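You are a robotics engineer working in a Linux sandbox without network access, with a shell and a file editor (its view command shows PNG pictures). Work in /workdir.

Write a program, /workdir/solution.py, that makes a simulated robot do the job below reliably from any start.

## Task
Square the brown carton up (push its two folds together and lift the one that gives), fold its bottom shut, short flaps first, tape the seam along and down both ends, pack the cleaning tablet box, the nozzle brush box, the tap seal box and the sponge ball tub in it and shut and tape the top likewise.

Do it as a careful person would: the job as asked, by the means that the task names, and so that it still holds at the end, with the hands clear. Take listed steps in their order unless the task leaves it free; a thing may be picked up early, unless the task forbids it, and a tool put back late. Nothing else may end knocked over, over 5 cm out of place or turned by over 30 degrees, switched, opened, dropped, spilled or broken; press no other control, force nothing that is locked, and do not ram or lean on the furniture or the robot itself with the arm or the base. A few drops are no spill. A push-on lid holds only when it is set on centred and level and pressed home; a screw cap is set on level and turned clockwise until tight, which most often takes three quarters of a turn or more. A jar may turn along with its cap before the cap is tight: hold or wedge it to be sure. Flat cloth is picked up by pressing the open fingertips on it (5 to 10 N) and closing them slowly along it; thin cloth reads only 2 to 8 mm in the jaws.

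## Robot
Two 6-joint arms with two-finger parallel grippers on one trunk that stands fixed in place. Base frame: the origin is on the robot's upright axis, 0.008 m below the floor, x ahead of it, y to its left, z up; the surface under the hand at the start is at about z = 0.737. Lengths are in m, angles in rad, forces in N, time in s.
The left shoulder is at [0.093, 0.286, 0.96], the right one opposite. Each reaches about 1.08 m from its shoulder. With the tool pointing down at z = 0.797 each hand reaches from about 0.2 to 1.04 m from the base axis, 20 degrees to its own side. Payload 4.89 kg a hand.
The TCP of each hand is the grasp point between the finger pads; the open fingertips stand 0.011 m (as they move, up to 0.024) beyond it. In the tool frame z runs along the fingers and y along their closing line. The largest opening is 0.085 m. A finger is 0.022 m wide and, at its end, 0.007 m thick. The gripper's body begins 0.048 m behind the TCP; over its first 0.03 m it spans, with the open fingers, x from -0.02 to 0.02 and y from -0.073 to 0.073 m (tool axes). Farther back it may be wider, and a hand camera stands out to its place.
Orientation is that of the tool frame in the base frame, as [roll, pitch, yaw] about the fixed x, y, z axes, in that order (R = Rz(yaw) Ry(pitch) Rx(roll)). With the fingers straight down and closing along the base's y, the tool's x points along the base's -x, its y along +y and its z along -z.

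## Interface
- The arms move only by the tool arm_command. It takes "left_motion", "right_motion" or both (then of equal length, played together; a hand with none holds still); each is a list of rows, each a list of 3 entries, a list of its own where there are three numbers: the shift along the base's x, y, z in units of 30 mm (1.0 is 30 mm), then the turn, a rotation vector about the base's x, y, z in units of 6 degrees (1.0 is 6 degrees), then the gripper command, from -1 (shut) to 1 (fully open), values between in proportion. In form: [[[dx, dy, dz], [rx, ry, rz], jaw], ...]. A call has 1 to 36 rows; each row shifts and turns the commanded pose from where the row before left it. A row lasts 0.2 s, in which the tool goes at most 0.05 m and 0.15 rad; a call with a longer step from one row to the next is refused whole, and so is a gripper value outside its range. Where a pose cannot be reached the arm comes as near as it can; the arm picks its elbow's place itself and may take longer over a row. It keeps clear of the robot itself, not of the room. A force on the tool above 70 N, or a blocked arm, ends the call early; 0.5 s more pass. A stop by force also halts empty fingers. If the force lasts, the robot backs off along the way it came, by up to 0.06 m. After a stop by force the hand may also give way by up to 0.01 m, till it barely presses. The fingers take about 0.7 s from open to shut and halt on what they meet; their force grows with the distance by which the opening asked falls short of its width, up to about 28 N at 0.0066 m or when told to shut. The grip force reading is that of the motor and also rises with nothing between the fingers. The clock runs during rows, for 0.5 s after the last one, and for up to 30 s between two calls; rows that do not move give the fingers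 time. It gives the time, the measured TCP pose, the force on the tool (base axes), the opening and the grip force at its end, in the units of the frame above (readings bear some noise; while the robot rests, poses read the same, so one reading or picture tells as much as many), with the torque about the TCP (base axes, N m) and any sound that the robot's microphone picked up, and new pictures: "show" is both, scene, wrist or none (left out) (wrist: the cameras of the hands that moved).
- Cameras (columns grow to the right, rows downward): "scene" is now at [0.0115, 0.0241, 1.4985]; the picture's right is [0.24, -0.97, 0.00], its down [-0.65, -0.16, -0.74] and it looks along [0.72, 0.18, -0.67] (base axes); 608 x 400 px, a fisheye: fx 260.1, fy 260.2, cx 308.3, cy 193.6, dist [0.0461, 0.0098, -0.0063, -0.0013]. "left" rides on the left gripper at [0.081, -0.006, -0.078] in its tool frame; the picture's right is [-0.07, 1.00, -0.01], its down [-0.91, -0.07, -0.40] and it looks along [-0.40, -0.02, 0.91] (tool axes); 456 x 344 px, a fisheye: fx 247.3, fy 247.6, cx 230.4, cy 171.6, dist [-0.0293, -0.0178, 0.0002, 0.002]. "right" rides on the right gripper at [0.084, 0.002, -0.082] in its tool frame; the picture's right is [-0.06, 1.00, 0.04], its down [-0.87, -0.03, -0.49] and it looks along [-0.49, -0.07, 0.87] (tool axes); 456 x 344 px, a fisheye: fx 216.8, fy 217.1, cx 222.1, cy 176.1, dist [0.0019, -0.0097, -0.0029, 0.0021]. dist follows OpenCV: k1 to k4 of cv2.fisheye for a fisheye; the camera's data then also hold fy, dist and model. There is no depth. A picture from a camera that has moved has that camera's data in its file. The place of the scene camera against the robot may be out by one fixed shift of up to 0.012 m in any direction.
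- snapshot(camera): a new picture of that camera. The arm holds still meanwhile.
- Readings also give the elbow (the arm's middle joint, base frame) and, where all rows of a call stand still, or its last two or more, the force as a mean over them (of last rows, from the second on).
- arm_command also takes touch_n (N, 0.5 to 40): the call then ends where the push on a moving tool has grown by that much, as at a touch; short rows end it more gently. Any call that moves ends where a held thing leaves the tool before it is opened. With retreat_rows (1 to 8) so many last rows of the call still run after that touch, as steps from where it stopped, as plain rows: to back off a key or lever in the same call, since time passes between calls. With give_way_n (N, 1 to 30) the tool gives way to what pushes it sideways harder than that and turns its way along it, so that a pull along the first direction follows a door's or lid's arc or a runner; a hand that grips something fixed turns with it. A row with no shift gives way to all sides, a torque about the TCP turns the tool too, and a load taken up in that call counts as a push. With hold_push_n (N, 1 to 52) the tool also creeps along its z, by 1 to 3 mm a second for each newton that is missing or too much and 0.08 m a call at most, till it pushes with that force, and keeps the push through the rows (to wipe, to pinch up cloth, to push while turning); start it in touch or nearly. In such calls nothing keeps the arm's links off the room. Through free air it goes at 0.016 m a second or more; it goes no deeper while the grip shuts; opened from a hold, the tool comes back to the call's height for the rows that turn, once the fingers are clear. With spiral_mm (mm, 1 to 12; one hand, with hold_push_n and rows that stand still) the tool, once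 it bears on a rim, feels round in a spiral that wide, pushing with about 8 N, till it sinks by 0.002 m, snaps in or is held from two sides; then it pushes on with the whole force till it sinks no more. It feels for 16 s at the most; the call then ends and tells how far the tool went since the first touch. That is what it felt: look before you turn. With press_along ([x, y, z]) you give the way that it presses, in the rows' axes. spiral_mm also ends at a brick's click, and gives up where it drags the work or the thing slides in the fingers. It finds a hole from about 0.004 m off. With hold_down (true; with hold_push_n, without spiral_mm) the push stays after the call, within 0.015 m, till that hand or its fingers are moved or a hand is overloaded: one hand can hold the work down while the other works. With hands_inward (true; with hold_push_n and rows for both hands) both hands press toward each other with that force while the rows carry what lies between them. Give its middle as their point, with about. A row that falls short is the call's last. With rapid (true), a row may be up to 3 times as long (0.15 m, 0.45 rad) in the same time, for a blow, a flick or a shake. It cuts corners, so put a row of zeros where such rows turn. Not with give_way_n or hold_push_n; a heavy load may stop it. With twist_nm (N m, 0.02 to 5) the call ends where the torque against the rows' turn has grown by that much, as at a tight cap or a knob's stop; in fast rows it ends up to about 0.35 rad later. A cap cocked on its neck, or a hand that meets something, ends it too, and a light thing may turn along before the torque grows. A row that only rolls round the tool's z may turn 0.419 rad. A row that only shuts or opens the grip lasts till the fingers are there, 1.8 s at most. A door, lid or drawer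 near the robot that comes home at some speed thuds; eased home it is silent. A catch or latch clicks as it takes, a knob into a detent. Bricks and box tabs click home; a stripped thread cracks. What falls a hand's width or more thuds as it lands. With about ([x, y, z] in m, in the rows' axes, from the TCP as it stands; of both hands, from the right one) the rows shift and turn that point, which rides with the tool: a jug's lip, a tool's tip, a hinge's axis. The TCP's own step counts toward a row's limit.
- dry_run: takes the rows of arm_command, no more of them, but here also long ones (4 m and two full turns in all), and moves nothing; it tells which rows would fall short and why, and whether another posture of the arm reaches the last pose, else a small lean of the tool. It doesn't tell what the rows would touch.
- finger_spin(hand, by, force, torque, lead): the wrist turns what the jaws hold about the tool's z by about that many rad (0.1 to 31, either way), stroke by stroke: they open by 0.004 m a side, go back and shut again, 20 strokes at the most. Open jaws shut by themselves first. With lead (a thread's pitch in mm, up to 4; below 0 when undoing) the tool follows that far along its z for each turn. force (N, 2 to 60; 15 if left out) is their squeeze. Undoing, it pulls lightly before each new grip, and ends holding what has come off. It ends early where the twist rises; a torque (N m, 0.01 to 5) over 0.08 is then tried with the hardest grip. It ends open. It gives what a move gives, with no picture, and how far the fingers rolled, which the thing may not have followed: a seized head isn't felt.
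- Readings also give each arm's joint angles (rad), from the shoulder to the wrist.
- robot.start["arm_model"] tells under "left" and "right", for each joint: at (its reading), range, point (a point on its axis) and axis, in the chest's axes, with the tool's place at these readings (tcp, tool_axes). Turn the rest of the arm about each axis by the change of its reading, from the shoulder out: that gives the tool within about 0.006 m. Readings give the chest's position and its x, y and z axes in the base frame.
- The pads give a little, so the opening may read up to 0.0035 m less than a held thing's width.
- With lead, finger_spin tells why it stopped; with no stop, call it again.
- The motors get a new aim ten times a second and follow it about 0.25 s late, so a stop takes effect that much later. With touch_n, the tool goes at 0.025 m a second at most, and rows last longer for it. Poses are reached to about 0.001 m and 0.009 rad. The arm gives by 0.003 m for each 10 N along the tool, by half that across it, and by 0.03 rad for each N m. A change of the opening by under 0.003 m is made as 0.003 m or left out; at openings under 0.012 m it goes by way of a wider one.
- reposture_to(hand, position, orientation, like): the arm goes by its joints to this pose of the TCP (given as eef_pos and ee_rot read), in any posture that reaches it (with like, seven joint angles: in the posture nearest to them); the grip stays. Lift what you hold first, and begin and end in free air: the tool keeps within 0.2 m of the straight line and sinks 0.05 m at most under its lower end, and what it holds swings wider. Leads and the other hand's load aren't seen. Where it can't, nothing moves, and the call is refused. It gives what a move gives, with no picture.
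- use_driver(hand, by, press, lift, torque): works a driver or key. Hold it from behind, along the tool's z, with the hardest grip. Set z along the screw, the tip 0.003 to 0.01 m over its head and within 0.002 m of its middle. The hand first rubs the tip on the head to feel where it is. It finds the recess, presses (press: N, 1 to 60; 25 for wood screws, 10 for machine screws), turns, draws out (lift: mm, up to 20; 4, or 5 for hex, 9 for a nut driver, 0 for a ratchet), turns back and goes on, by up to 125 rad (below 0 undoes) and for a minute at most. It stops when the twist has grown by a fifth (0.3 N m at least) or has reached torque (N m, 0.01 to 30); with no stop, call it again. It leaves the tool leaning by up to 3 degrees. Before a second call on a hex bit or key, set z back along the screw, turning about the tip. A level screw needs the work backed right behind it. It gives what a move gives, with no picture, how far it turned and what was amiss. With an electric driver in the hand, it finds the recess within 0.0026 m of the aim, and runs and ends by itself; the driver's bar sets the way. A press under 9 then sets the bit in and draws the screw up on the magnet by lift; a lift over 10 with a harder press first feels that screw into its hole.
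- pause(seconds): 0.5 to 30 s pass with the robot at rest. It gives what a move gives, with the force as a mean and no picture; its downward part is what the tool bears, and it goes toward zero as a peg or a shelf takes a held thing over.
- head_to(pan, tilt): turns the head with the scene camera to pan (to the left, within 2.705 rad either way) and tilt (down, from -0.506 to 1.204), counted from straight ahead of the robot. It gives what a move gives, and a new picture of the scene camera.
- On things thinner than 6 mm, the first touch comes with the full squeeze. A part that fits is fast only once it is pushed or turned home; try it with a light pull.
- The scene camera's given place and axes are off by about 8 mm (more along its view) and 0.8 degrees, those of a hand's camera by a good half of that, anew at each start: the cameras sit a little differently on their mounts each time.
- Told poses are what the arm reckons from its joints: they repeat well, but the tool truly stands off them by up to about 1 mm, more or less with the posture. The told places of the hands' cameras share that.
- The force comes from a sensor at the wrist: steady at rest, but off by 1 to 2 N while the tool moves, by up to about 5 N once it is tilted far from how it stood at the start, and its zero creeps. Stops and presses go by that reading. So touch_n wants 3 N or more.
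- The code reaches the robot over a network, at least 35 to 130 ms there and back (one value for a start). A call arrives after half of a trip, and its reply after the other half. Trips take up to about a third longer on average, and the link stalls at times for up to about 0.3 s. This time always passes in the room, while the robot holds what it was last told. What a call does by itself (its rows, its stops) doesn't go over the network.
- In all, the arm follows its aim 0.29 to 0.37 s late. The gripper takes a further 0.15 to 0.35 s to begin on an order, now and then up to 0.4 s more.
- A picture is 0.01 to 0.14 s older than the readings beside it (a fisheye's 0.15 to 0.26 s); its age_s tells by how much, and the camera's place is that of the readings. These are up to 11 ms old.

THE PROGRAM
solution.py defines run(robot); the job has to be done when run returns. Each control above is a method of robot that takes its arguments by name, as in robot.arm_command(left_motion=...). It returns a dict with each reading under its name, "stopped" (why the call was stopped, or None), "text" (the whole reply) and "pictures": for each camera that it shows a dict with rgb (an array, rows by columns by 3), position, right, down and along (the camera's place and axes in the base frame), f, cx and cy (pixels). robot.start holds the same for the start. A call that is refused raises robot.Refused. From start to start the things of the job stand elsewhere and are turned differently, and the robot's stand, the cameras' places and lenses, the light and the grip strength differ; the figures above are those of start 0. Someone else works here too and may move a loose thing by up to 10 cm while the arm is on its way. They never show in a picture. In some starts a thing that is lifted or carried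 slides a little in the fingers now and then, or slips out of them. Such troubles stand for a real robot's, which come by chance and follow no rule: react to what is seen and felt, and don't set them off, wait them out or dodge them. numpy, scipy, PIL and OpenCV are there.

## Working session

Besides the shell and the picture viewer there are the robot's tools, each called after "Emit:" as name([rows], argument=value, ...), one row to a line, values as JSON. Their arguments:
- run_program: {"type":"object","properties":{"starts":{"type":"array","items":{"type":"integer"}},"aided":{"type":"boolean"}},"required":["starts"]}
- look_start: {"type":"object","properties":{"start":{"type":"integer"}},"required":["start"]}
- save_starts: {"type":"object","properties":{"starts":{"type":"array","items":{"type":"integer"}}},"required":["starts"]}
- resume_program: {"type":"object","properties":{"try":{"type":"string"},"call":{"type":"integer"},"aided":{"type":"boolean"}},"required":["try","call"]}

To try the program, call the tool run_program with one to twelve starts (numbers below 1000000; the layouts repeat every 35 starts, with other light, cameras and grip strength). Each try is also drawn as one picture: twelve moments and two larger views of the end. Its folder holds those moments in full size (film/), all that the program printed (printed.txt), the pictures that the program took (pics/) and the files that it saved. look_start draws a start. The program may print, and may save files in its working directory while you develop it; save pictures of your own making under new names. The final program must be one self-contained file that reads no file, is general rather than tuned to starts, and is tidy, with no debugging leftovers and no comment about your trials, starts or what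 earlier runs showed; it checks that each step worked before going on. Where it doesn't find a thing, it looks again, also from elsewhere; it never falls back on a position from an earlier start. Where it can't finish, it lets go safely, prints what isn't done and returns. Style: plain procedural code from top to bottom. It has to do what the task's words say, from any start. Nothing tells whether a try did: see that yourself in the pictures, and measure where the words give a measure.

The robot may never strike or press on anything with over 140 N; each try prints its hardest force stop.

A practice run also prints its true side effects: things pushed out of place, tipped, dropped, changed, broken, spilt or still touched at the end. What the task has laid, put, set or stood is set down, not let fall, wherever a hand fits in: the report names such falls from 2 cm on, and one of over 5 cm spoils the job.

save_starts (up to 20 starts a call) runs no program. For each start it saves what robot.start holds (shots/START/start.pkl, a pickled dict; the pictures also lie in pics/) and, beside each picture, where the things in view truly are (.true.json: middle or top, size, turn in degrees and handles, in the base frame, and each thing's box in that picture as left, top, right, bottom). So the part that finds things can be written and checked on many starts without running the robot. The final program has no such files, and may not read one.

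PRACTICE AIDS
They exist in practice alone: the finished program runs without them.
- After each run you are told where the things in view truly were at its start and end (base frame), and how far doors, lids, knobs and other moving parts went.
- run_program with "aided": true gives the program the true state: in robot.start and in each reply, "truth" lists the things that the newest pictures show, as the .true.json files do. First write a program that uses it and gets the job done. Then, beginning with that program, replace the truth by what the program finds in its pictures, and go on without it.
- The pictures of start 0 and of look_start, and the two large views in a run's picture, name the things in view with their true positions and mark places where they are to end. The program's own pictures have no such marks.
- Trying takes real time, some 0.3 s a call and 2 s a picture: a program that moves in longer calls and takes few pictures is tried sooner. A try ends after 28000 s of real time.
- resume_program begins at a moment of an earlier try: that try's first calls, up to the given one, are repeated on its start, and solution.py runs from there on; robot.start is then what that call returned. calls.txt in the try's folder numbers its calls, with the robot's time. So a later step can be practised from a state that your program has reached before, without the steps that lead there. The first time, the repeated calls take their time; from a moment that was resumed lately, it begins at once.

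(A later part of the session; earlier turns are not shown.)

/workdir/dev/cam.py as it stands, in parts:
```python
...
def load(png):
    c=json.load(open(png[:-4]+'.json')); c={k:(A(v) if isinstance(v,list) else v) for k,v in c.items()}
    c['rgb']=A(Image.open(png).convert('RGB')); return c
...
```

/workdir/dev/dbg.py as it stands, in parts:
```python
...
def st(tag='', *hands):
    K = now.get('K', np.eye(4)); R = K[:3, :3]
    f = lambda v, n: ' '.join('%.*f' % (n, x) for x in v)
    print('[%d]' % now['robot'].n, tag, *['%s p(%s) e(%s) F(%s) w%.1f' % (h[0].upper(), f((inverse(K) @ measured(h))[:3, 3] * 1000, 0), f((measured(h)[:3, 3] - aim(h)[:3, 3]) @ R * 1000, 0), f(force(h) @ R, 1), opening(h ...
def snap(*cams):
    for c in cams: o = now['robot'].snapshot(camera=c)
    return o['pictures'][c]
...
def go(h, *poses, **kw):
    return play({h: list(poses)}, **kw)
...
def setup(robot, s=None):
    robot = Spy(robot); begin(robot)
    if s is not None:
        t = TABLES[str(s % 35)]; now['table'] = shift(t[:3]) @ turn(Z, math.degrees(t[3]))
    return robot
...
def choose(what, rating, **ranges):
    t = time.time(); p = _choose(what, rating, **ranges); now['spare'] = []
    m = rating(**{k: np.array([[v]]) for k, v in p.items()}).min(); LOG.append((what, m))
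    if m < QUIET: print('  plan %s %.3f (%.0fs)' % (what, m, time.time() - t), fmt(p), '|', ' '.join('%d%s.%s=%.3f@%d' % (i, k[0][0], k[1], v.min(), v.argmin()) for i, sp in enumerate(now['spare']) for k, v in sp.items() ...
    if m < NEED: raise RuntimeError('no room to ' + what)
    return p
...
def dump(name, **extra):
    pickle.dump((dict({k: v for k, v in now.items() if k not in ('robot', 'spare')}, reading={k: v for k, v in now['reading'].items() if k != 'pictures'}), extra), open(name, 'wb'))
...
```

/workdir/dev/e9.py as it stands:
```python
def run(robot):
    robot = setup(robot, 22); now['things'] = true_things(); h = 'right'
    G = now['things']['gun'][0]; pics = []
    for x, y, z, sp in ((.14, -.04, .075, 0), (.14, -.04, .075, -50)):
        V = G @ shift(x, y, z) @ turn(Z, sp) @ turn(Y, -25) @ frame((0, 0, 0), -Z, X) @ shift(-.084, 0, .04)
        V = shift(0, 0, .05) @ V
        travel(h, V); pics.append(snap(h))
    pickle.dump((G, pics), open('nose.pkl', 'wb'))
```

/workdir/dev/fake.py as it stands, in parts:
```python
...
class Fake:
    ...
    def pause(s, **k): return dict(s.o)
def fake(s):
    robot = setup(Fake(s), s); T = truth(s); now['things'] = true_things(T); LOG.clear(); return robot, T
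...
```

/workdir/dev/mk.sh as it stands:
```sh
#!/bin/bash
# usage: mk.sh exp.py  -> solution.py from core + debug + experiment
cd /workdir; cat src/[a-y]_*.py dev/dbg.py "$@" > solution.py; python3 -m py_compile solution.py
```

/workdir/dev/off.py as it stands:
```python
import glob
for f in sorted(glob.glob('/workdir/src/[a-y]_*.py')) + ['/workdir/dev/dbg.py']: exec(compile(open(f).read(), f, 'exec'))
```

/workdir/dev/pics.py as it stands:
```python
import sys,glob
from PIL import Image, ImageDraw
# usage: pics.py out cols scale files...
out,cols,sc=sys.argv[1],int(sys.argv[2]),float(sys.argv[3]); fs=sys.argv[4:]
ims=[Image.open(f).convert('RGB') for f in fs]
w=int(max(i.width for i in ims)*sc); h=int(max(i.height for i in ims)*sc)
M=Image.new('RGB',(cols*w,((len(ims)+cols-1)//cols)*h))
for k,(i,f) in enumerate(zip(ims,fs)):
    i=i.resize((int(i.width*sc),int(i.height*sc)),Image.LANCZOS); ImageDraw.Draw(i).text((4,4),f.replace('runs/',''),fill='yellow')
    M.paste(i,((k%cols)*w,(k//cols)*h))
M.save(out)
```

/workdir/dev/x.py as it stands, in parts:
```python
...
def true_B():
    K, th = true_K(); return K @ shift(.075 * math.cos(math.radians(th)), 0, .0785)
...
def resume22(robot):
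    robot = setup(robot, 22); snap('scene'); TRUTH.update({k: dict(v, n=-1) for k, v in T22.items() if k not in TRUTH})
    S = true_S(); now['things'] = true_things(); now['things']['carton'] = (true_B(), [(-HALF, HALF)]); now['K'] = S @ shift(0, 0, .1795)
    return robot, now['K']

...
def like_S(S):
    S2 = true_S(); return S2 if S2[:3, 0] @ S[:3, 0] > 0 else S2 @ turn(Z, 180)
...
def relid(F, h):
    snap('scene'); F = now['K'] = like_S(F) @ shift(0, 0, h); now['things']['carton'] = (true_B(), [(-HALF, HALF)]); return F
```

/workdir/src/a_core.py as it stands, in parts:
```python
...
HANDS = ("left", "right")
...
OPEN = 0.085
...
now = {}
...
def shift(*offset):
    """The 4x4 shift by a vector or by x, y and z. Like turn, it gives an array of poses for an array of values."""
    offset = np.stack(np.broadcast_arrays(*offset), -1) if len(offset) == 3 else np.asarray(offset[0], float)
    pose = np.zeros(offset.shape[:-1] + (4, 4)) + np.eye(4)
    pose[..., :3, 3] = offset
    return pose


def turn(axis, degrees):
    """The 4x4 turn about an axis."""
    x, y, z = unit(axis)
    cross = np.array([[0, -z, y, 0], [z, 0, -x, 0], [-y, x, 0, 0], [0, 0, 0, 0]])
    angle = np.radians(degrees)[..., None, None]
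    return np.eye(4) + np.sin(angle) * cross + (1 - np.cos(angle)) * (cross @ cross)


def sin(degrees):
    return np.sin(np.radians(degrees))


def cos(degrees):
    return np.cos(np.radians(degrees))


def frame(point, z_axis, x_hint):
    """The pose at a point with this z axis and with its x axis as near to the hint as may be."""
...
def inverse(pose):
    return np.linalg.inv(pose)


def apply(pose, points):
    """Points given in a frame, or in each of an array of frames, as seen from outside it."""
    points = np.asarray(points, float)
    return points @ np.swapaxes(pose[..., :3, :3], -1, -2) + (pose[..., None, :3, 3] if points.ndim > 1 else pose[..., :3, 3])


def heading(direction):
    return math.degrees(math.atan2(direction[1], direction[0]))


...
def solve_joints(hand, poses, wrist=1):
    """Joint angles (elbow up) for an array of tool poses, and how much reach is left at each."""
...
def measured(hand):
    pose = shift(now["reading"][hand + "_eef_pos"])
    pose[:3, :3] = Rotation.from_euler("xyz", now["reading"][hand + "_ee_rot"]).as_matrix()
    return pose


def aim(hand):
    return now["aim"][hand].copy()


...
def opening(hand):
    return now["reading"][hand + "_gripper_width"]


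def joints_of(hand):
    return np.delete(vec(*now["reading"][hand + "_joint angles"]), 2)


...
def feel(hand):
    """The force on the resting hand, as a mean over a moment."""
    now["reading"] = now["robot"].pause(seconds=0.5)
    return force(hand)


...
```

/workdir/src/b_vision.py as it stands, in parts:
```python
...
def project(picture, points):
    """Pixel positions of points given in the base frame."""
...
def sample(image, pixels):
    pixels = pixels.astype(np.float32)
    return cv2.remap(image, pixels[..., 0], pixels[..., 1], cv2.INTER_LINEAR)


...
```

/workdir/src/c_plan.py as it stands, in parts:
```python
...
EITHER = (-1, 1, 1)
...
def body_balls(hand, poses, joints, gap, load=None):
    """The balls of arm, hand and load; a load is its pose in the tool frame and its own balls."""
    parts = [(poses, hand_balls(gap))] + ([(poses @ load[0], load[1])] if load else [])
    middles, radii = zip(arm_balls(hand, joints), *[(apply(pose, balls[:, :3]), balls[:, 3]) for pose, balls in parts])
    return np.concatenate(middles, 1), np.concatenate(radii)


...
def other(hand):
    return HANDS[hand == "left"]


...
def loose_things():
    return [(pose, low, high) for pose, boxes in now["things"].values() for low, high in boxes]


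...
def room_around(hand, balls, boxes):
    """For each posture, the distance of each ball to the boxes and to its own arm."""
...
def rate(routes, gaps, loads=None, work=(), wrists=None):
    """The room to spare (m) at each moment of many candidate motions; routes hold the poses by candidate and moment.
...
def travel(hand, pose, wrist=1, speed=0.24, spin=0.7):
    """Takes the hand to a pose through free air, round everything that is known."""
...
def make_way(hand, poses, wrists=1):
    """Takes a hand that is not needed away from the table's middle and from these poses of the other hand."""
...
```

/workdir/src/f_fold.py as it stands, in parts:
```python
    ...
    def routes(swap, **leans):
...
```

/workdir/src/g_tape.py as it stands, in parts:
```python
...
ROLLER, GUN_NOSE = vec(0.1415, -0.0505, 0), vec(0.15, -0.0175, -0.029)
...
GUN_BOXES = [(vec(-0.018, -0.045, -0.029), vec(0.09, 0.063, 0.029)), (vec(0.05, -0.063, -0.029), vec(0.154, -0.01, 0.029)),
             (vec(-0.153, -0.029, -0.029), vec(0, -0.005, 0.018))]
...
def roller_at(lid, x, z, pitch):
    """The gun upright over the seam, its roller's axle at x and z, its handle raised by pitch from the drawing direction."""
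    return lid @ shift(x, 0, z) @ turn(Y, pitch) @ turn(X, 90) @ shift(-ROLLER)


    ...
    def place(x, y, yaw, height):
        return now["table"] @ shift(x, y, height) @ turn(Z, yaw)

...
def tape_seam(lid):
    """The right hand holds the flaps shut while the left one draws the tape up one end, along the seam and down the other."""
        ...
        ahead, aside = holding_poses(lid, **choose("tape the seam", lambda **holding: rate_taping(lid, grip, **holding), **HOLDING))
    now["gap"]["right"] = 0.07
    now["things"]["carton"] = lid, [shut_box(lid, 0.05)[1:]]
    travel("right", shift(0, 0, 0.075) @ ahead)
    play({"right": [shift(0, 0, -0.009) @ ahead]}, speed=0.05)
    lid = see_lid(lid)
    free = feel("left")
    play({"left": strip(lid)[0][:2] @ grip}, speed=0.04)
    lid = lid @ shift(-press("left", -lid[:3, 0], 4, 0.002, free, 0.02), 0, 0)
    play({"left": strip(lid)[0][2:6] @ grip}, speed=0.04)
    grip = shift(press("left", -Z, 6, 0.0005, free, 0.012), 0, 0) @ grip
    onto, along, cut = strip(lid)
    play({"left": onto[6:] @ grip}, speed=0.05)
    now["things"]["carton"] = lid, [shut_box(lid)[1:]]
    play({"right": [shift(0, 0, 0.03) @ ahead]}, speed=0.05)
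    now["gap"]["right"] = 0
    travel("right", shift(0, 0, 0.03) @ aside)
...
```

View /workdir/dev/v.png

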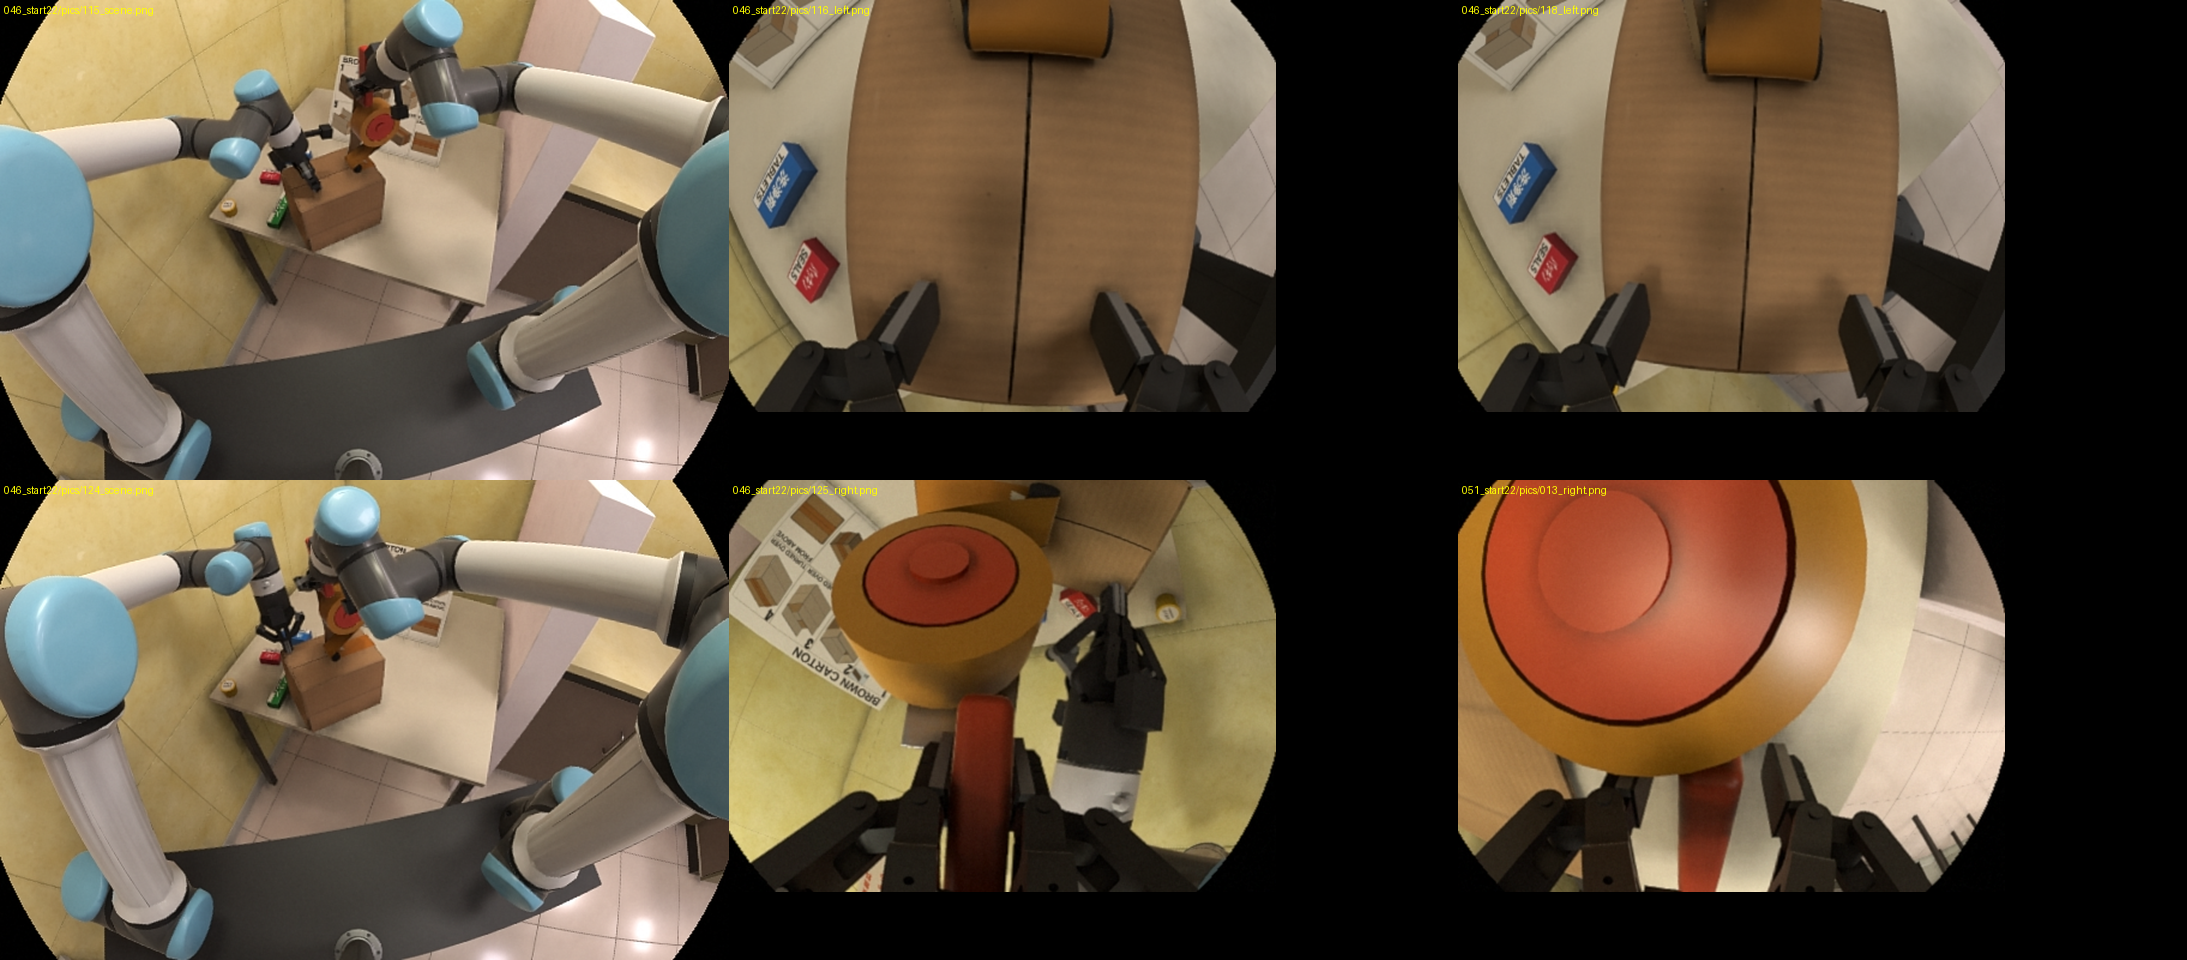

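```bash
cd /workdir && python3 - <<'E'
import cv2,glob
f=sorted(glob.glob('runs/050_start22/pics/*scene.png'))
a=[cv2.imread(k)[60:260,230:400] for k in f[-3:]]
cv2.imwrite('/workdir/dev/v.png',cv2.resize(cv2.hconcat(a),None,fx=3,fy=3,interpolation=cv2.INTER_CUBIC))
E
sed -i 's/for x, y, z, sp in .*/for x, y, z, sp in ((.14, -.04, .075, 80), (.14, -.04, .075, 120)):/' dev/e9.py; dev/mk.sh dev/x.py dev/e9.py; cat > dev/t8.py <<'E'
exec(open('/workdir/dev/fake.py').read())
robot,T=fake(22); G=now['things']['gun'][0]
for sp in range(-180,180,30):
    V = shift(0, 0, .05) @G @ shift(.14,-.04,.075) @ turn(Z, sp) @ turn(Y, -25) @ frame((0, 0, 0), -Z, X) @ shift(-.084, 0, .04)
    print(sp,[rate({h:V[None,None]},now['gap']).min().round(3) for h in HANDS])
E
python3 dev/t8.py
```

```text
-180 [np.float64(-0.293), np.float64(-0.102)]
-150 [np.float64(-0.234), np.float64(-0.072)]
-120 [np.float64(-0.151), np.float64(-0.019)]
-90 [np.float64(-0.066), np.float64(-0.002)]
-60 [np.float64(-0.005), np.float64(-0.015)]
-30 [np.float64(0.008), np.float64(0.038)]
0 [np.float64(-0.01), np.float64(-0.009)]
30 [np.float64(-0.073), np.float64(-0.047)]
60 [np.float64(-0.156), np.float64(-0.075)]
90 [np.float64(-0.237), np.float64(-0.099)]
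120 [np.float64(-0.295), np.float64(-0.1)]
150 [np.float64(-0.315), np.float64(-0.091)]
```

View /workdir/dev/v.png

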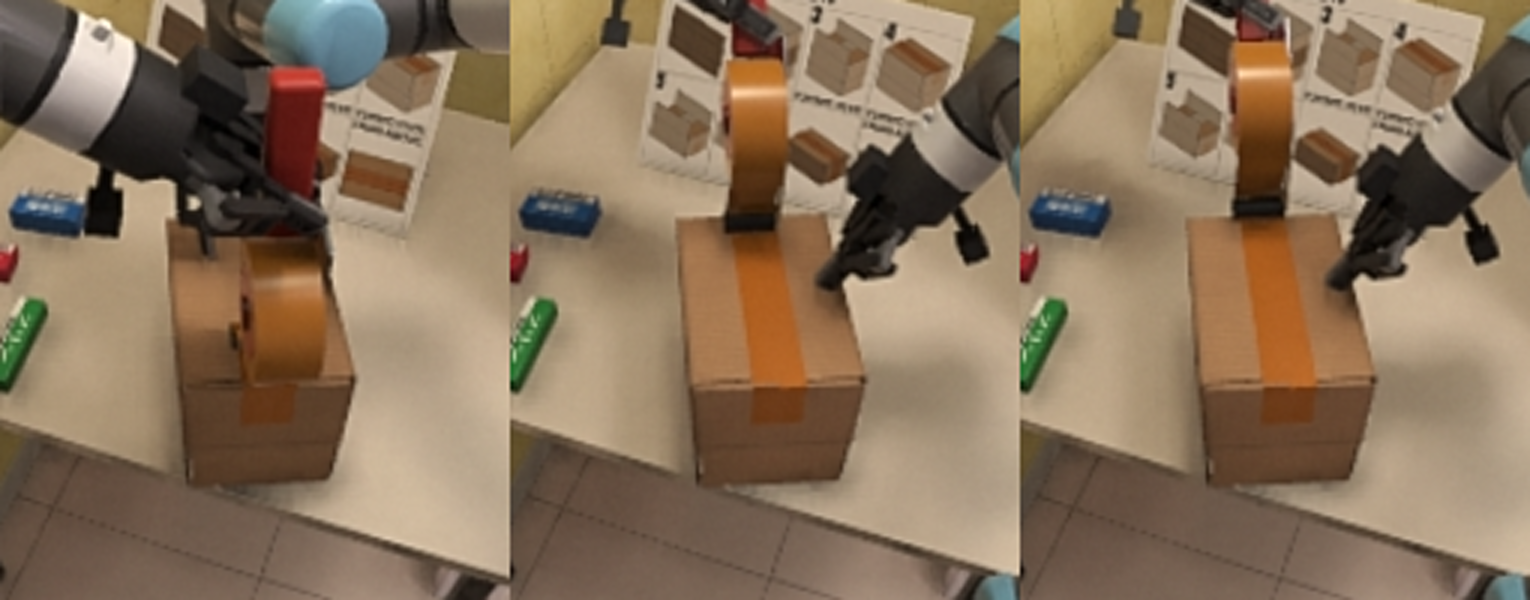

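```bash
cd /workdir && sed -i 's/for x, y, z, sp in .*/for x, y, z, sp in ((.14, -.04, .075, -30), (.14, -.04, .045, -35), (.18, -.01, .045, -35)):/' dev/e9.py; dev/mk.sh dev/x.py dev/e9.py
```

```text
(no output)
```

Emit:
run_program(starts=[22], aided=true)

```text
start 22: the program crashed; ended at 9 s after 4 calls; force stops 0; side effects: parcel gun is still touched; picture: runs/060_start22/film.png
truly, at the start (base frame, m): brown carton middle [0.558, -0.098, 0.73], turned -117.0 degrees; cleaning tablet box middle [0.842, 0.036, 0.745], turned 64.0 degrees; brown carton inside top [0.518, -0.078, 0.807], turned -117.0 degrees; nozzle brush box middle [0.618, 0.096, 0.742], turned 154.0 degrees; tap seal box middle [0.765, 0.122, 0.742], turned 70.0 degrees; sponge ball tub middle [0.654, 0.258, 0.745], turned -111.0 degrees; brown carton back top flap middle [0.569, -0.272, 0.739], turned to 0.0 degrees (shut 90.0, open 0.0); brown carton front top flap middle [0.637, -0.138, 0.73], turned to 0.0 degrees (shut 90.0, open 0.0); brown carton left top flap middle [0.65, -0.105, 0.737], turned to 0.0 degrees (shut 90.0, open 0.0); brown carton back wall middle [0.49, -0.232, 0.739], turned to 178.0 degrees (shut 90.0, open 0.0); brown carton left wall middle [0.574, -0.067, 0.737], turned to 2.0 degrees (shut 90.0, open 0.0); brown carton back bottom flap middle [0.411, -0.192, 0.739], turned to 0.0 degrees (shut 90.0, open 0.0); brown carton front bottom flap middle [0.479, -0.058, 0.73], turned to 0.0 degrees (shut 90.0, open 0.0); brown carton left bottom flap middle [0.498, -0.028, 0.737], turned to 0.0 degrees (shut 90.0, open 0.0); carton leaflet middle [0.908, -0.309, 0.861], turned -123.0 degrees; red tape gun middle [0.48, -0.425, 0.757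], turned -30.0 degrees
truly, at the end (base frame, m): brown carton middle [0.558, -0.098, 0.73], turned -117.0 degrees; cleaning tablet box middle [0.842, 0.036, 0.745], turned 64.0 degrees; brown carton inside top [0.518, -0.078, 0.807], turned -117.0 degrees; nozzle brush box middle [0.618, 0.096, 0.742], turned 154.0 degrees; tap seal box middle [0.765, 0.122, 0.742], turned 70.0 degrees; sponge ball tub middle [0.654, 0.258, 0.745], turned -111.0 degrees; red tape gun middle [0.48, -0.421, 0.757], turned -29.0 degrees; brown carton back top flap middle [0.569, -0.272, 0.739], turned to 0.0 degrees (shut 90.0, open 0.0); brown carton back wall middle [0.49, -0.232, 0.739], turned to 178.0 degrees (shut 90.0, open 0.0); brown carton back bottom flap middle [0.411, -0.192, 0.739], turned to 0.0 degrees (shut 90.0, open 0.0); brown carton front top flap middle [0.637, -0.138, 0.73], turned to 0.0 degrees (shut 90.0, open 0.0); brown carton left top flap middle [0.65, -0.105, 0.737], turned to 0.0 degrees (shut 90.0, open 0.0); carton leaflet middle [0.908, -0.309, 0.861], turned -123.0 degrees; brown carton left bottom flap middle [0.498, -0.028, 0.737], turned to 0.0 degrees (shut 90.0, open 0.0); brown carton left wall middle [0.574, -0.067, 0.737], turned to 2.0 degrees (shut 90.0, open 0.0); brown carton front bottom flap middle [0.479, -0.058, 0.73], turned to 0.0 degrees (shut 90.0, open 0.0)
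truly, parts that move: brown carton back top flap turns from 90 (shut) to 0 (open) degrees: 0 at the start, 0 to 0 on the way, 0 at the end; brown carton front top flap turns from 90 (shut) to 0 (open) degrees: 0 at the start, 0 to 0 on the way, 0 at the end; brown carton left top flap turns from 90 (shut) to 0 (open) degrees: 0 at the start, 0 to 0 on the way, 0 at the end; brown carton back wall turns from 90 (shut) to 0 (open) degrees: 178 at the start, 178 to 178 on the way, 178 at the end; brown carton left wall turns from 90 (shut) to 0 (open) degrees: 2 at the start, 2 to 2 on the way, 2 at the end; brown carton back bottom flap turns from 90 (shut) to 0 (open) degrees: 0 at the start, 0 to 0 on the way, 0 at the end; brown carton front bottom flap turns from 90 (shut) to 0 (open) degrees: 0 at the start, 0 to 0 on the way, 0 at the end; brown carton left bottom flap turns from 90 (shut) to 0 (open) degrees: 0 at the start, 0 to 0 on the way, 0 at the end
  way right 0.035 None 0.0s [-0.22  0.48  2.29  3.04  1.91 -2.28] [-0.18  0.54  2.15  2.95  1.92 -2.24] [-0.016 -0.012] [36 36]
  way right 0.018 None 0.0s [-0.22  0.48  2.29  3.04  1.91 -2.28] [-0.18  0.54  2.15  2.95  1.92 -2.24] [-0.016 -0.012] [36 36]
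Traceback (most recent call last):
  File "solution.py", line 1083, in run
    travel(h, V); pics.append(snap(h))
    ~~~~~~^^^^^^
  File "solution.py", line 588, in travel
    raise RuntimeError(f"the {hand} hand has no free way to where it has to go")
RuntimeError: the right hand has no free way to where it has to go
```

```bash
cd /workdir && cat >> dev/off.py <<'E'
import json
def load_pic(f):
    p = json.load(open(f[:-4] + '.json')); p = {k: np.array(v) if isinstance(v, list) else v for k, v in p.items()}; p['rgb'] = cv2.imread(f)[..., ::-1].copy(); return p
E
cat > dev/t8.py <<'E'
exec(open('/workdir/dev/off.py').read())
f=sorted(glob.glob('runs/060_start22/pics/*right.png'))[1]; p=load_pic(f)
G=shift(.48,-.425,.757)@turn(Z,-30); out=[]
for z in (.025,):
    xs,ys=np.meshgrid(np.arange(-.04,.18,.0003),np.arange(.09,-.09,-.0003))
    im=sample(p['rgb'],project(p,apply(G,np.stack([xs,ys,0*xs+z],-1))))
    im=np.uint8(255*(im/255)**.6)
    for x in np.arange(-.04,.18,.02): im[::4,int((x+.04)/.0003)]=255
    for y in np.arange(-.08,.09,.02): im[int((.09-y)/.0003),::4]=255
    out.append(im)
r=cv2.resize(p['rgb'],(int(456*len(im)/344),len(im)),interpolation=cv2.INTER_CUBIC)
cv2.imwrite('dev/v.png',np.hstack(out+[np.uint8(255*(r/255)**.6)])[...,::-1])
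E
python3 dev/t8.py
```

```text
(no output)
```

View /workdir/dev/v.png

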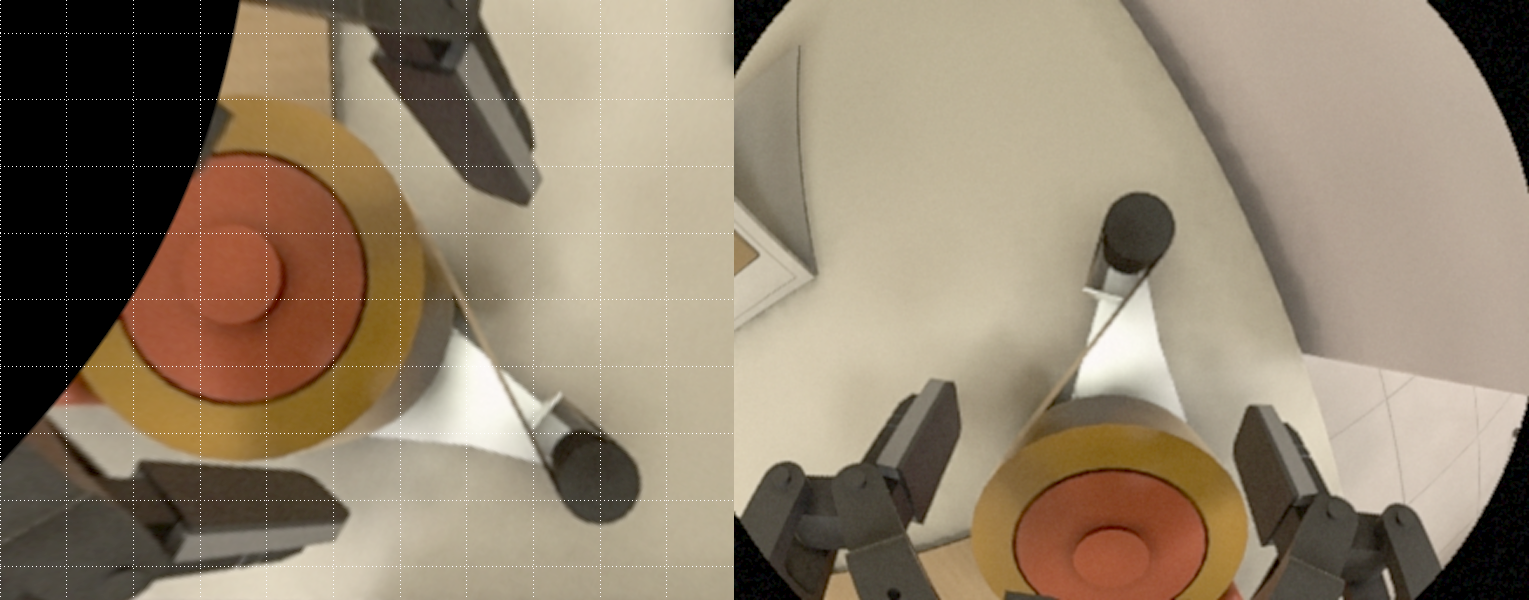

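```bash
cd /workdir && cat >> dev/dbg.py <<'E'
def mark(name, **extra):
    now['reading'] = now['robot'].pause(seconds=.5); dump(name + '.pkl', **extra); print('MARK', name, 'clock', now['reading']['clock'])
def restore(robot):
    import base64, zlib
    robot = setup(robot); n, extra = pickle.loads(zlib.decompress(base64.b64decode(STATE))); n.pop('reading'); now.update(n); return robot, extra
E
cat > dev/st.sh <<'E'
#!/bin/bash
# usage: st.sh run name -> dev/state.py and the call number to resume from
cd /workdir; python3 - "$@" <<'P'
import sys, glob, base64, zlib, pickle
d = glob.glob('runs/%s*' % sys.argv[1])[0]; b = open(glob.glob(d + '/**/%s.pkl' % sys.argv[2], recursive=True)[0], 'rb').read()
open('dev/state.py', 'w').write('STATE = %r\n' % base64.b64encode(zlib.compress(b)).decode())
t = pickle.loads(b)[0]['reading']['clock']
print(d, min((abs(float(l.split()[1]) - t), l) for l in open(d + '/calls.txt') if 'pause' in l)[1])
P
E
chmod +x dev/st.sh
sed -i 's/press("left", -lid\[:3, 0\], 4, 0.002/press("left", -lid[:3, 0], 6, 0.0018/' src/g_tape.py
cat > dev/e8.py <<'E'
def see_lid(F):
    snap('scene'); d = (inverse(F) @ like_S(F)); print('lid off', d[:2, 3], heading(d[:3, 0])); return F @ shift(0, d[1, 3], 0) @ turn(Z, heading(d[:3, 0]))
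_play2 = play
def g(F, grip, *P, speed=.04, pic=True):
    _play2({'left': [roller_at(F, *p) @ grip for p in P]}, speed, .3); f = feel('left'); r = inverse(F) @ measured('left') @ inverse(grip) @ shift(ROLLER)
    if pic: snap('scene')
    print(np.array(P[-1]), 'axle', np.round(r[:3, 3] * 1000), 'F', np.round(f @ F[:3, :3], 1), 'w', opening('left'), 'box', np.round((inverse(F) @ true_B())[:3, 3] * 1000))
def play(routes, *a, **kw):
    if 'g' in now and list(routes) == ['left'] and kw.get('speed', 1) <= .05 and len(routes['left']) == 8:
        F = relid(now['K'], .1795); grip = now['g']; g(F, grip, (-.06, .009, 75), (-.108, .008, 65)); mark('corner', F=F, grip=grip)
        e = -.1135
        g(F, grip, (e - .03, .012, 65)); g(F, grip, (e - .05, .012, 65))
        for a, p in ((30, 62), (60, 55), (80, 50), (90, 48), (96, 48)): g(F, grip, (e - .05 * cos(a) - .012 * sin(a), -.05 * sin(a) + .012 * cos(a), p))
        raise SystemExit
    return _play2(routes, *a, **kw)
def run(robot):
    robot, F = resume22(robot); now['things']['gun'] = shift(.3848, -.3718, .757) @ turn(Z, -53.3), GUN_BOXES
    if F[0, 0] > 0: F = now['K'] = F @ turn(Z, 180)
    try: tape_seam(F)
    except SystemExit: snap('left'); mark('wall', F=now['K'], grip=now['g'])
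E
dev/mk.sh dev/x.py dev/e8.py
```

```text
(no output)
```

Emit:
resume_program(try="056_start22", call=64, aided=true)

```text
start 22: the program ran to its end; ended at 330 s after 57 calls; force stops 0; side effects: parcel back bottom is still touched; parcel gun is still touched; picture: runs/061_start22/film.png
truly, at the start (base frame, m): brown carton middle [0.558, -0.098, 0.73], turned -117.0 degrees; cleaning tablet box middle [0.842, 0.036, 0.745], turned 64.0 degrees; brown carton inside top [0.518, -0.078, 0.807], turned -117.0 degrees; nozzle brush box middle [0.618, 0.096, 0.742], turned 154.0 degrees; tap seal box middle [0.765, 0.122, 0.742], turned 70.0 degrees; sponge ball tub middle [0.654, 0.258, 0.745], turned -111.0 degrees; brown carton back top flap middle [0.569, -0.272, 0.739], turned to 0.0 degrees (shut 90.0, open 0.0); brown carton front top flap middle [0.637, -0.138, 0.73], turned to 0.0 degrees (shut 90.0, open 0.0); brown carton left top flap middle [0.65, -0.105, 0.737], turned to 0.0 degrees (shut 90.0, open 0.0); brown carton back wall middle [0.49, -0.232, 0.739], turned to 178.0 degrees (shut 90.0, open 0.0); brown carton left wall middle [0.574, -0.067, 0.737], turned to 2.0 degrees (shut 90.0, open 0.0); brown carton back bottom flap middle [0.411, -0.192, 0.739], turned to 0.0 degrees (shut 90.0, open 0.0); brown carton front bottom flap middle [0.479, -0.058, 0.73], turned to 0.0 degrees (shut 90.0, open 0.0); brown carton left bottom flap middle [0.498, -0.028, 0.737], turned to 0.0 degrees (shut 90.0, open 0.0); carton leaflet middle [0.908, -0.309, 0.861], turned -123.0 degrees; red tape gun middle [0.48, -0.425, 0.757], turned -30.0 degrees
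truly, at the end (base frame, m): brown carton middle [0.485, -0.1, 0.855], turned -177.0 degrees; cleaning tablet box middle [0.842, 0.036, 0.745], turned 64.0 degrees; brown carton inside top [0.489, -0.177, 0.899], turned -177.0 degrees; nozzle brush box middle [0.618, 0.096, 0.742], turned 154.0 degrees; tap seal box middle [0.765, 0.122, 0.742], turned 70.0 degrees; sponge ball tub middle [0.654, 0.258, 0.745], turned -111.0 degrees; brown carton back bottom flap middle [0.484, -0.216, 0.905], turned to 90.3 degrees (shut 90.0, open 0.0); brown carton back wall middle [0.486, -0.254, 0.855], turned to 92.5 degrees (shut 90.0, open 0.0); red tape gun middle [0.666, -0.169, 0.996], turned -178.0 degrees; brown carton right bottom flap middle [0.412, -0.182, 0.901], turned to 90.4 degrees (shut 90.0, open 0.0); brown carton front bottom flap middle [0.487, -0.138, 0.905], turned to 90.3 degrees (shut 90.0, open 0.0); brown carton left bottom flap middle [0.559, -0.172, 0.901], turned to 90.2 degrees (shut 90.0, open 0.0); brown carton right wall middle [0.374, -0.182, 0.855], turned to 87.5 degrees (shut 90.0, open 0.0); brown carton left wall middle [0.597, -0.172, 0.855], turned to 87.5 degrees (shut 90.0, open 0.0); brown carton back top flap middle [0.486, -0.254, 0.766], turned to 0.5 degrees (shut 90.0, open 0.0); brown carton right top flap middle [0.374, -0.182, 0.77], turned to 0.0 degrees (shut 90.0, open 0.0)
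truly, parts that move: brown carton back top flap turns from 90 (shut) to 0 (open) degrees: 0 at the start, 0 to 0.6 on the way, 0.5 at the end; brown carton front top flap turns from 90 (shut) to 0 (open) degrees: 0 at the start, 0 to 0.9 on the way, 0.6 at the end; brown carton left top flap turns from 90 (shut) to 0 (open) degrees: 0 at the start, 0 to 0 on the way, -0 at the end; brown carton back wall turns from 90 (shut) to 0 (open) degrees: 178 at the start, 91.2 to 178 on the way, 92.5 at the end; brown carton left wall turns from 90 (shut) to 0 (open) degrees: 2 at the start, 2 to 88.8 on the way, 87.5 at the end; brown carton back bottom flap turns from 90 (shut) to 0 (open) degrees: 0 at the start, 0 to 90.3 on the way, 90.3 at the end; brown carton front bottom flap turns from 90 (shut) to 0 (open) degrees: 0 at the start, 0 to 90.3 on the way, 90.3 at the end; brown carton left bottom flap turns from 90 (shut) to 0 (open) degrees: 0 at the start, 0 to 90.2 on the way, 90.2 at the end
  plan take the gun 0.012 (0s) wrist=1 | 0l.room=0.019@1 0l.work=0.012@1
  [3] model: ['left lim 0.003']
  [6] model: ['left lim 0.002']
  [7] model: ['left lim 0.002']
  [8] model: ['left lim 0.002']
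in hand [-0.0001  0.0008  0.0001] 0.36032672947106886 90
box [-0.0092  0.0054 -0.0528]
lid off [-0.0092  0.0054] 0.10718663663780437
  [19] ['heard: rip']
  [23] ['heard: rip, rip']
  [25] ['heard: rip']
  [26] STOP stopped in row 4 (right hand): the held thing left the tool; the commanded pose is now the measured one
  [31] ['heard: rip, rip, rip, rip']
[-0.108  0.008 65.   ] axle [-104.    1.   11.] F [3.9 0.2 3.2] w 0.0224 box [  0.   0. -53.]
MARK corner clock 310.6
[-0.1435  0.012  65.    ] axle [-142.    1.   13.] F [ 2.5  0.4 -5.5] w 0.0224 box [  0.   0. -53.]
[-0.1635  0.012  65.    ] axle [-161.    1.   13.] F [ 2.8  0.6 -4.9] w 0.0224 box [  0.   0. -53.]
[-0.1628 -0.0146 62.    ] axle [-161.    0.  -13.] F [ 1.6  0.3 -5.1] w 0.0224 box [  0.   0. -53.]
[-0.1489 -0.0373 55.    ] axle [-148.    0.  -37.] F [ 2.7  1.1 -4.4] w 0.0224 box [  0.   0. -53.]
[-0.134  -0.0472 50.    ] axle [-133.    1.  -46.] F [ 2.3  0.2 -5. ] w 0.0224 box [  0.   0. -53.]
[-0.1255 -0.05   48.    ] axle [-128.    1.  -49.] F [-0.9  1.1 -3.8] w 0.0224 box [  0.   0. -53.]
  [53] ['heard: snap, rip, snap']
[-0.1202 -0.051  48.    ] axle [-127.    1.  -51.] F [-5.   3.  -2.5] w 0.0221 box [  0.   0. -53.]
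MARK wall clock 329.5
```

```bash
cd /workdir && python3 - <<'E'
import cv2,glob,numpy as np
f=sorted(glob.glob('runs/061_start22/pics/*scene.png'))
a=[cv2.imread(k)[30:230,260:370] for k in f[-7:]]
a=cv2.resize(cv2.hconcat([a[1],a[2],a[3],a[6]]),None,fx=3,fy=3,interpolation=cv2.INTER_CUBIC)
b=cv2.imread(sorted(glob.glob('runs/061_start22/pics/*left.png'))[-1])
cv2.imwrite('/workdir/dev/v.png',np.hstack([a,cv2.resize(b,(795,600))]))
E
dev/st.sh 061 corner
```

```text
runs/061_start22 98 310.6 s pause
```

View /workdir/dev/v.png

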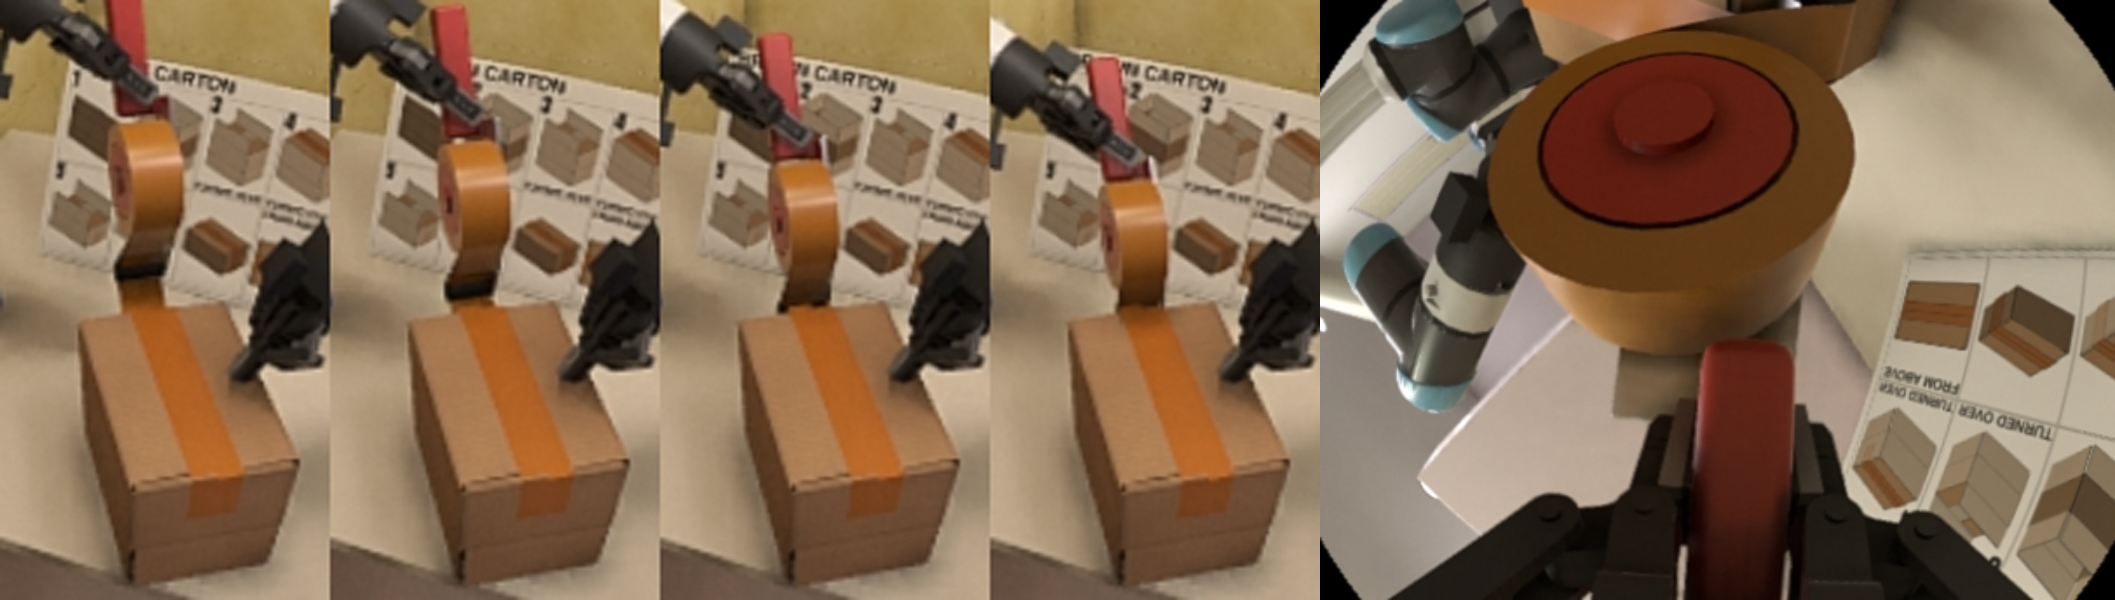

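```bash
cd /workdir && cat > src/c_view.py <<'E'


def go_and_view(hand, target, distance, bearing, elevation):
    """Points a hand's camera at a place. Distance, bearing and elevation are ranges for where it looks from."""
    def pose(distance, bearing, elevation, roll):
        camera = shift(target) @ turn(Z, bearing) @ turn(Y, -90 - elevation) @ turn(Z, roll) @ shift(0, 0, -distance)
        return camera @ turn(Y, 20) @ shift(-0.082, 0, 0.08)

    def rating(wrist, **settings):
        joints, _ = solve_joints(hand, pose(**settings)[:, 0], wrist[:, 0])
        return np.hstack([rate({hand: pose(**settings)}, now["gap"], wrists={hand: wrist}),
                          room_around(hand, body_balls(hand, pose(**settings)[:, 0], joints, OPEN), loose_things()).min(1)[:, None],
                          0.05 - 0.005 * np.linalg.norm(joints - joints_of(hand), axis=1, keepdims=True)])

    chosen = choose("look", rating, wrist=EITHER, distance=distance, bearing=bearing, elevation=elevation, roll=(0, 180, 360))
    wrist = chosen.pop("wrist")
    make_way(other(hand), [pose(**chosen)], wrist)
    travel(hand, pose(**chosen), wrist)
E
dev/st.sh 061 wall
cat > dev/e9.py <<'E'
def run(robot):
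    robot, x = restore(robot); F, grip = x['F'], x['grip']
    go('left', roller_at(F, -.15, -.04, 55) @ grip, roller_at(F, -.15, .05, 70) @ grip)
    go('right', shift(0, 0, .05) @ aim('right'))
    b = heading(-F[:3, 0]); go_and_view('right', apply(F, [-.1135, 0, -.03]), (.15, .2, .3), (b - 60, b, b + 60), (20, 35, 60)); snap('right')
E
dev/mk.sh dev/x.py dev/state.py dev/e9.py
```

```text
runs/061_start22 121 329.5 s pause
```

Emit:
resume_program(try="061_start22", call=121)

```text
start 22: the program ran to its end; ended at 352 s after 7 calls; force stops 0; side effects: parcel gun is still touched; picture: runs/062_start22/film.png
truly, at the start (base frame, m): brown carton middle [0.558, -0.098, 0.73], turned -117.0 degrees; cleaning tablet box middle [0.842, 0.036, 0.745], turned 64.0 degrees; brown carton inside top [0.518, -0.078, 0.807], turned -117.0 degrees; nozzle brush box middle [0.618, 0.096, 0.742], turned 154.0 degrees; tap seal box middle [0.765, 0.122, 0.742], turned 70.0 degrees; sponge ball tub middle [0.654, 0.258, 0.745], turned -111.0 degrees; brown carton back top flap middle [0.569, -0.272, 0.739], turned to 0.0 degrees (shut 90.0, open 0.0); brown carton front top flap middle [0.637, -0.138, 0.73], turned to 0.0 degrees (shut 90.0, open 0.0); brown carton left top flap middle [0.65, -0.105, 0.737], turned to 0.0 degrees (shut 90.0, open 0.0); brown carton back wall middle [0.49, -0.232, 0.739], turned to 178.0 degrees (shut 90.0, open 0.0); brown carton left wall middle [0.574, -0.067, 0.737], turned to 2.0 degrees (shut 90.0, open 0.0); brown carton back bottom flap middle [0.411, -0.192, 0.739], turned to 0.0 degrees (shut 90.0, open 0.0); brown carton front bottom flap middle [0.479, -0.058, 0.73], turned to 0.0 degrees (shut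 90.0, open 0.0); brown carton left bottom flap middle [0.498, -0.028, 0.737], turned to 0.0 degrees (shut 90.0, open 0.0); carton leaflet middle [0.908, -0.309, 0.861], turned -123.0 degrees; red tape gun middle [0.48, -0.425, 0.757], turned -30.0 degrees
truly, at the end (base frame, m): brown carton middle [0.485, -0.1, 0.855], turned -177.0 degrees; cleaning tablet box middle [0.842, 0.036, 0.745], turned 64.0 degrees; brown carton inside top [0.489, -0.177, 0.899], turned -177.0 degrees; nozzle brush box middle [0.618, 0.096, 0.742], turned 154.0 degrees; tap seal box middle [0.765, 0.122, 0.742], turned 70.0 degrees; sponge ball tub middle [0.654, 0.258, 0.745], turned -111.0 degrees; red tape gun middle [0.415, 0.327, 1.129], turned -99.0 degrees; brown carton left bottom flap middle [0.559, -0.172, 0.901], turned to 90.2 degrees (shut 90.0, open 0.0); brown carton left wall middle [0.597, -0.172, 0.855], turned to 87.5 degrees (shut 90.0, open 0.0); brown carton front bottom flap middle [0.487, -0.138, 0.905], turned to 90.2 degrees (shut 90.0, open 0.0); brown carton back bottom flap middle [0.484, -0.216, 0.905], turned to 90.3 degrees (shut 90.0, open 0.0); brown carton left top flap middle [0.597, -0.172, 0.77], turned to -0.0 degrees (shut 90.0, open 0.0); brown carton back wall middle [0.486, -0.254, 0.855], turned to 92.5 degrees (shut 90.0, open 0.0); brown carton right bottom flap middle [0.412, -0.182, 0.901], turned to 90.4 degrees (shut 90.0, open 0.0); brown carton back top flap middle [0.486, -0.254, 0.766], turned to 0.6 degrees (shut 90.0, open 0.0); brown carton front top flap middle [0.485, -0.101, 0.766], turned to 0.6 degrees (shut 90.0, open 0.0)
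truly, parts that move: brown carton back top flap turns from 90 (shut) to 0 (open) degrees: 0 at the start, 0 to 0.6 on the way, 0.6 at the end; brown carton front top flap turns from 90 (shut) to 0 (open) degrees: 0 at the start, 0 to 0.9 on the way, 0.6 at the end; brown carton left top flap turns from 90 (shut) to 0 (open) degrees: 0 at the start, 0 to 0 on the way, -0 at the end; brown carton back wall turns from 90 (shut) to 0 (open) degrees: 178 at the start, 91.2 to 178 on the way, 92.5 at the end; brown carton left wall turns from 90 (shut) to 0 (open) degrees: 2 at the start, 2 to 88.8 on the way, 87.5 at the end; brown carton back bottom flap turns from 90 (shut) to 0 (open) degrees: 0 at the start, 0 to 90.3 on the way, 90.3 at the end; brown carton front bottom flap turns from 90 (shut) to 0 (open) degrees: 0 at the start, 0 to 90.3 on the way, 90.2 at the end; brown carton left bottom flap turns from 90 (shut) to 0 (open) degrees: 0 at the start, 0 to 90.2 on the way, 90.2 at the end
```

```bash
cd /workdir && python3 dev/pics.py dev/v.png 1 2 $(ls runs/062_start22/pics/*right.png | tail -1)
```

```text
(no output)
```

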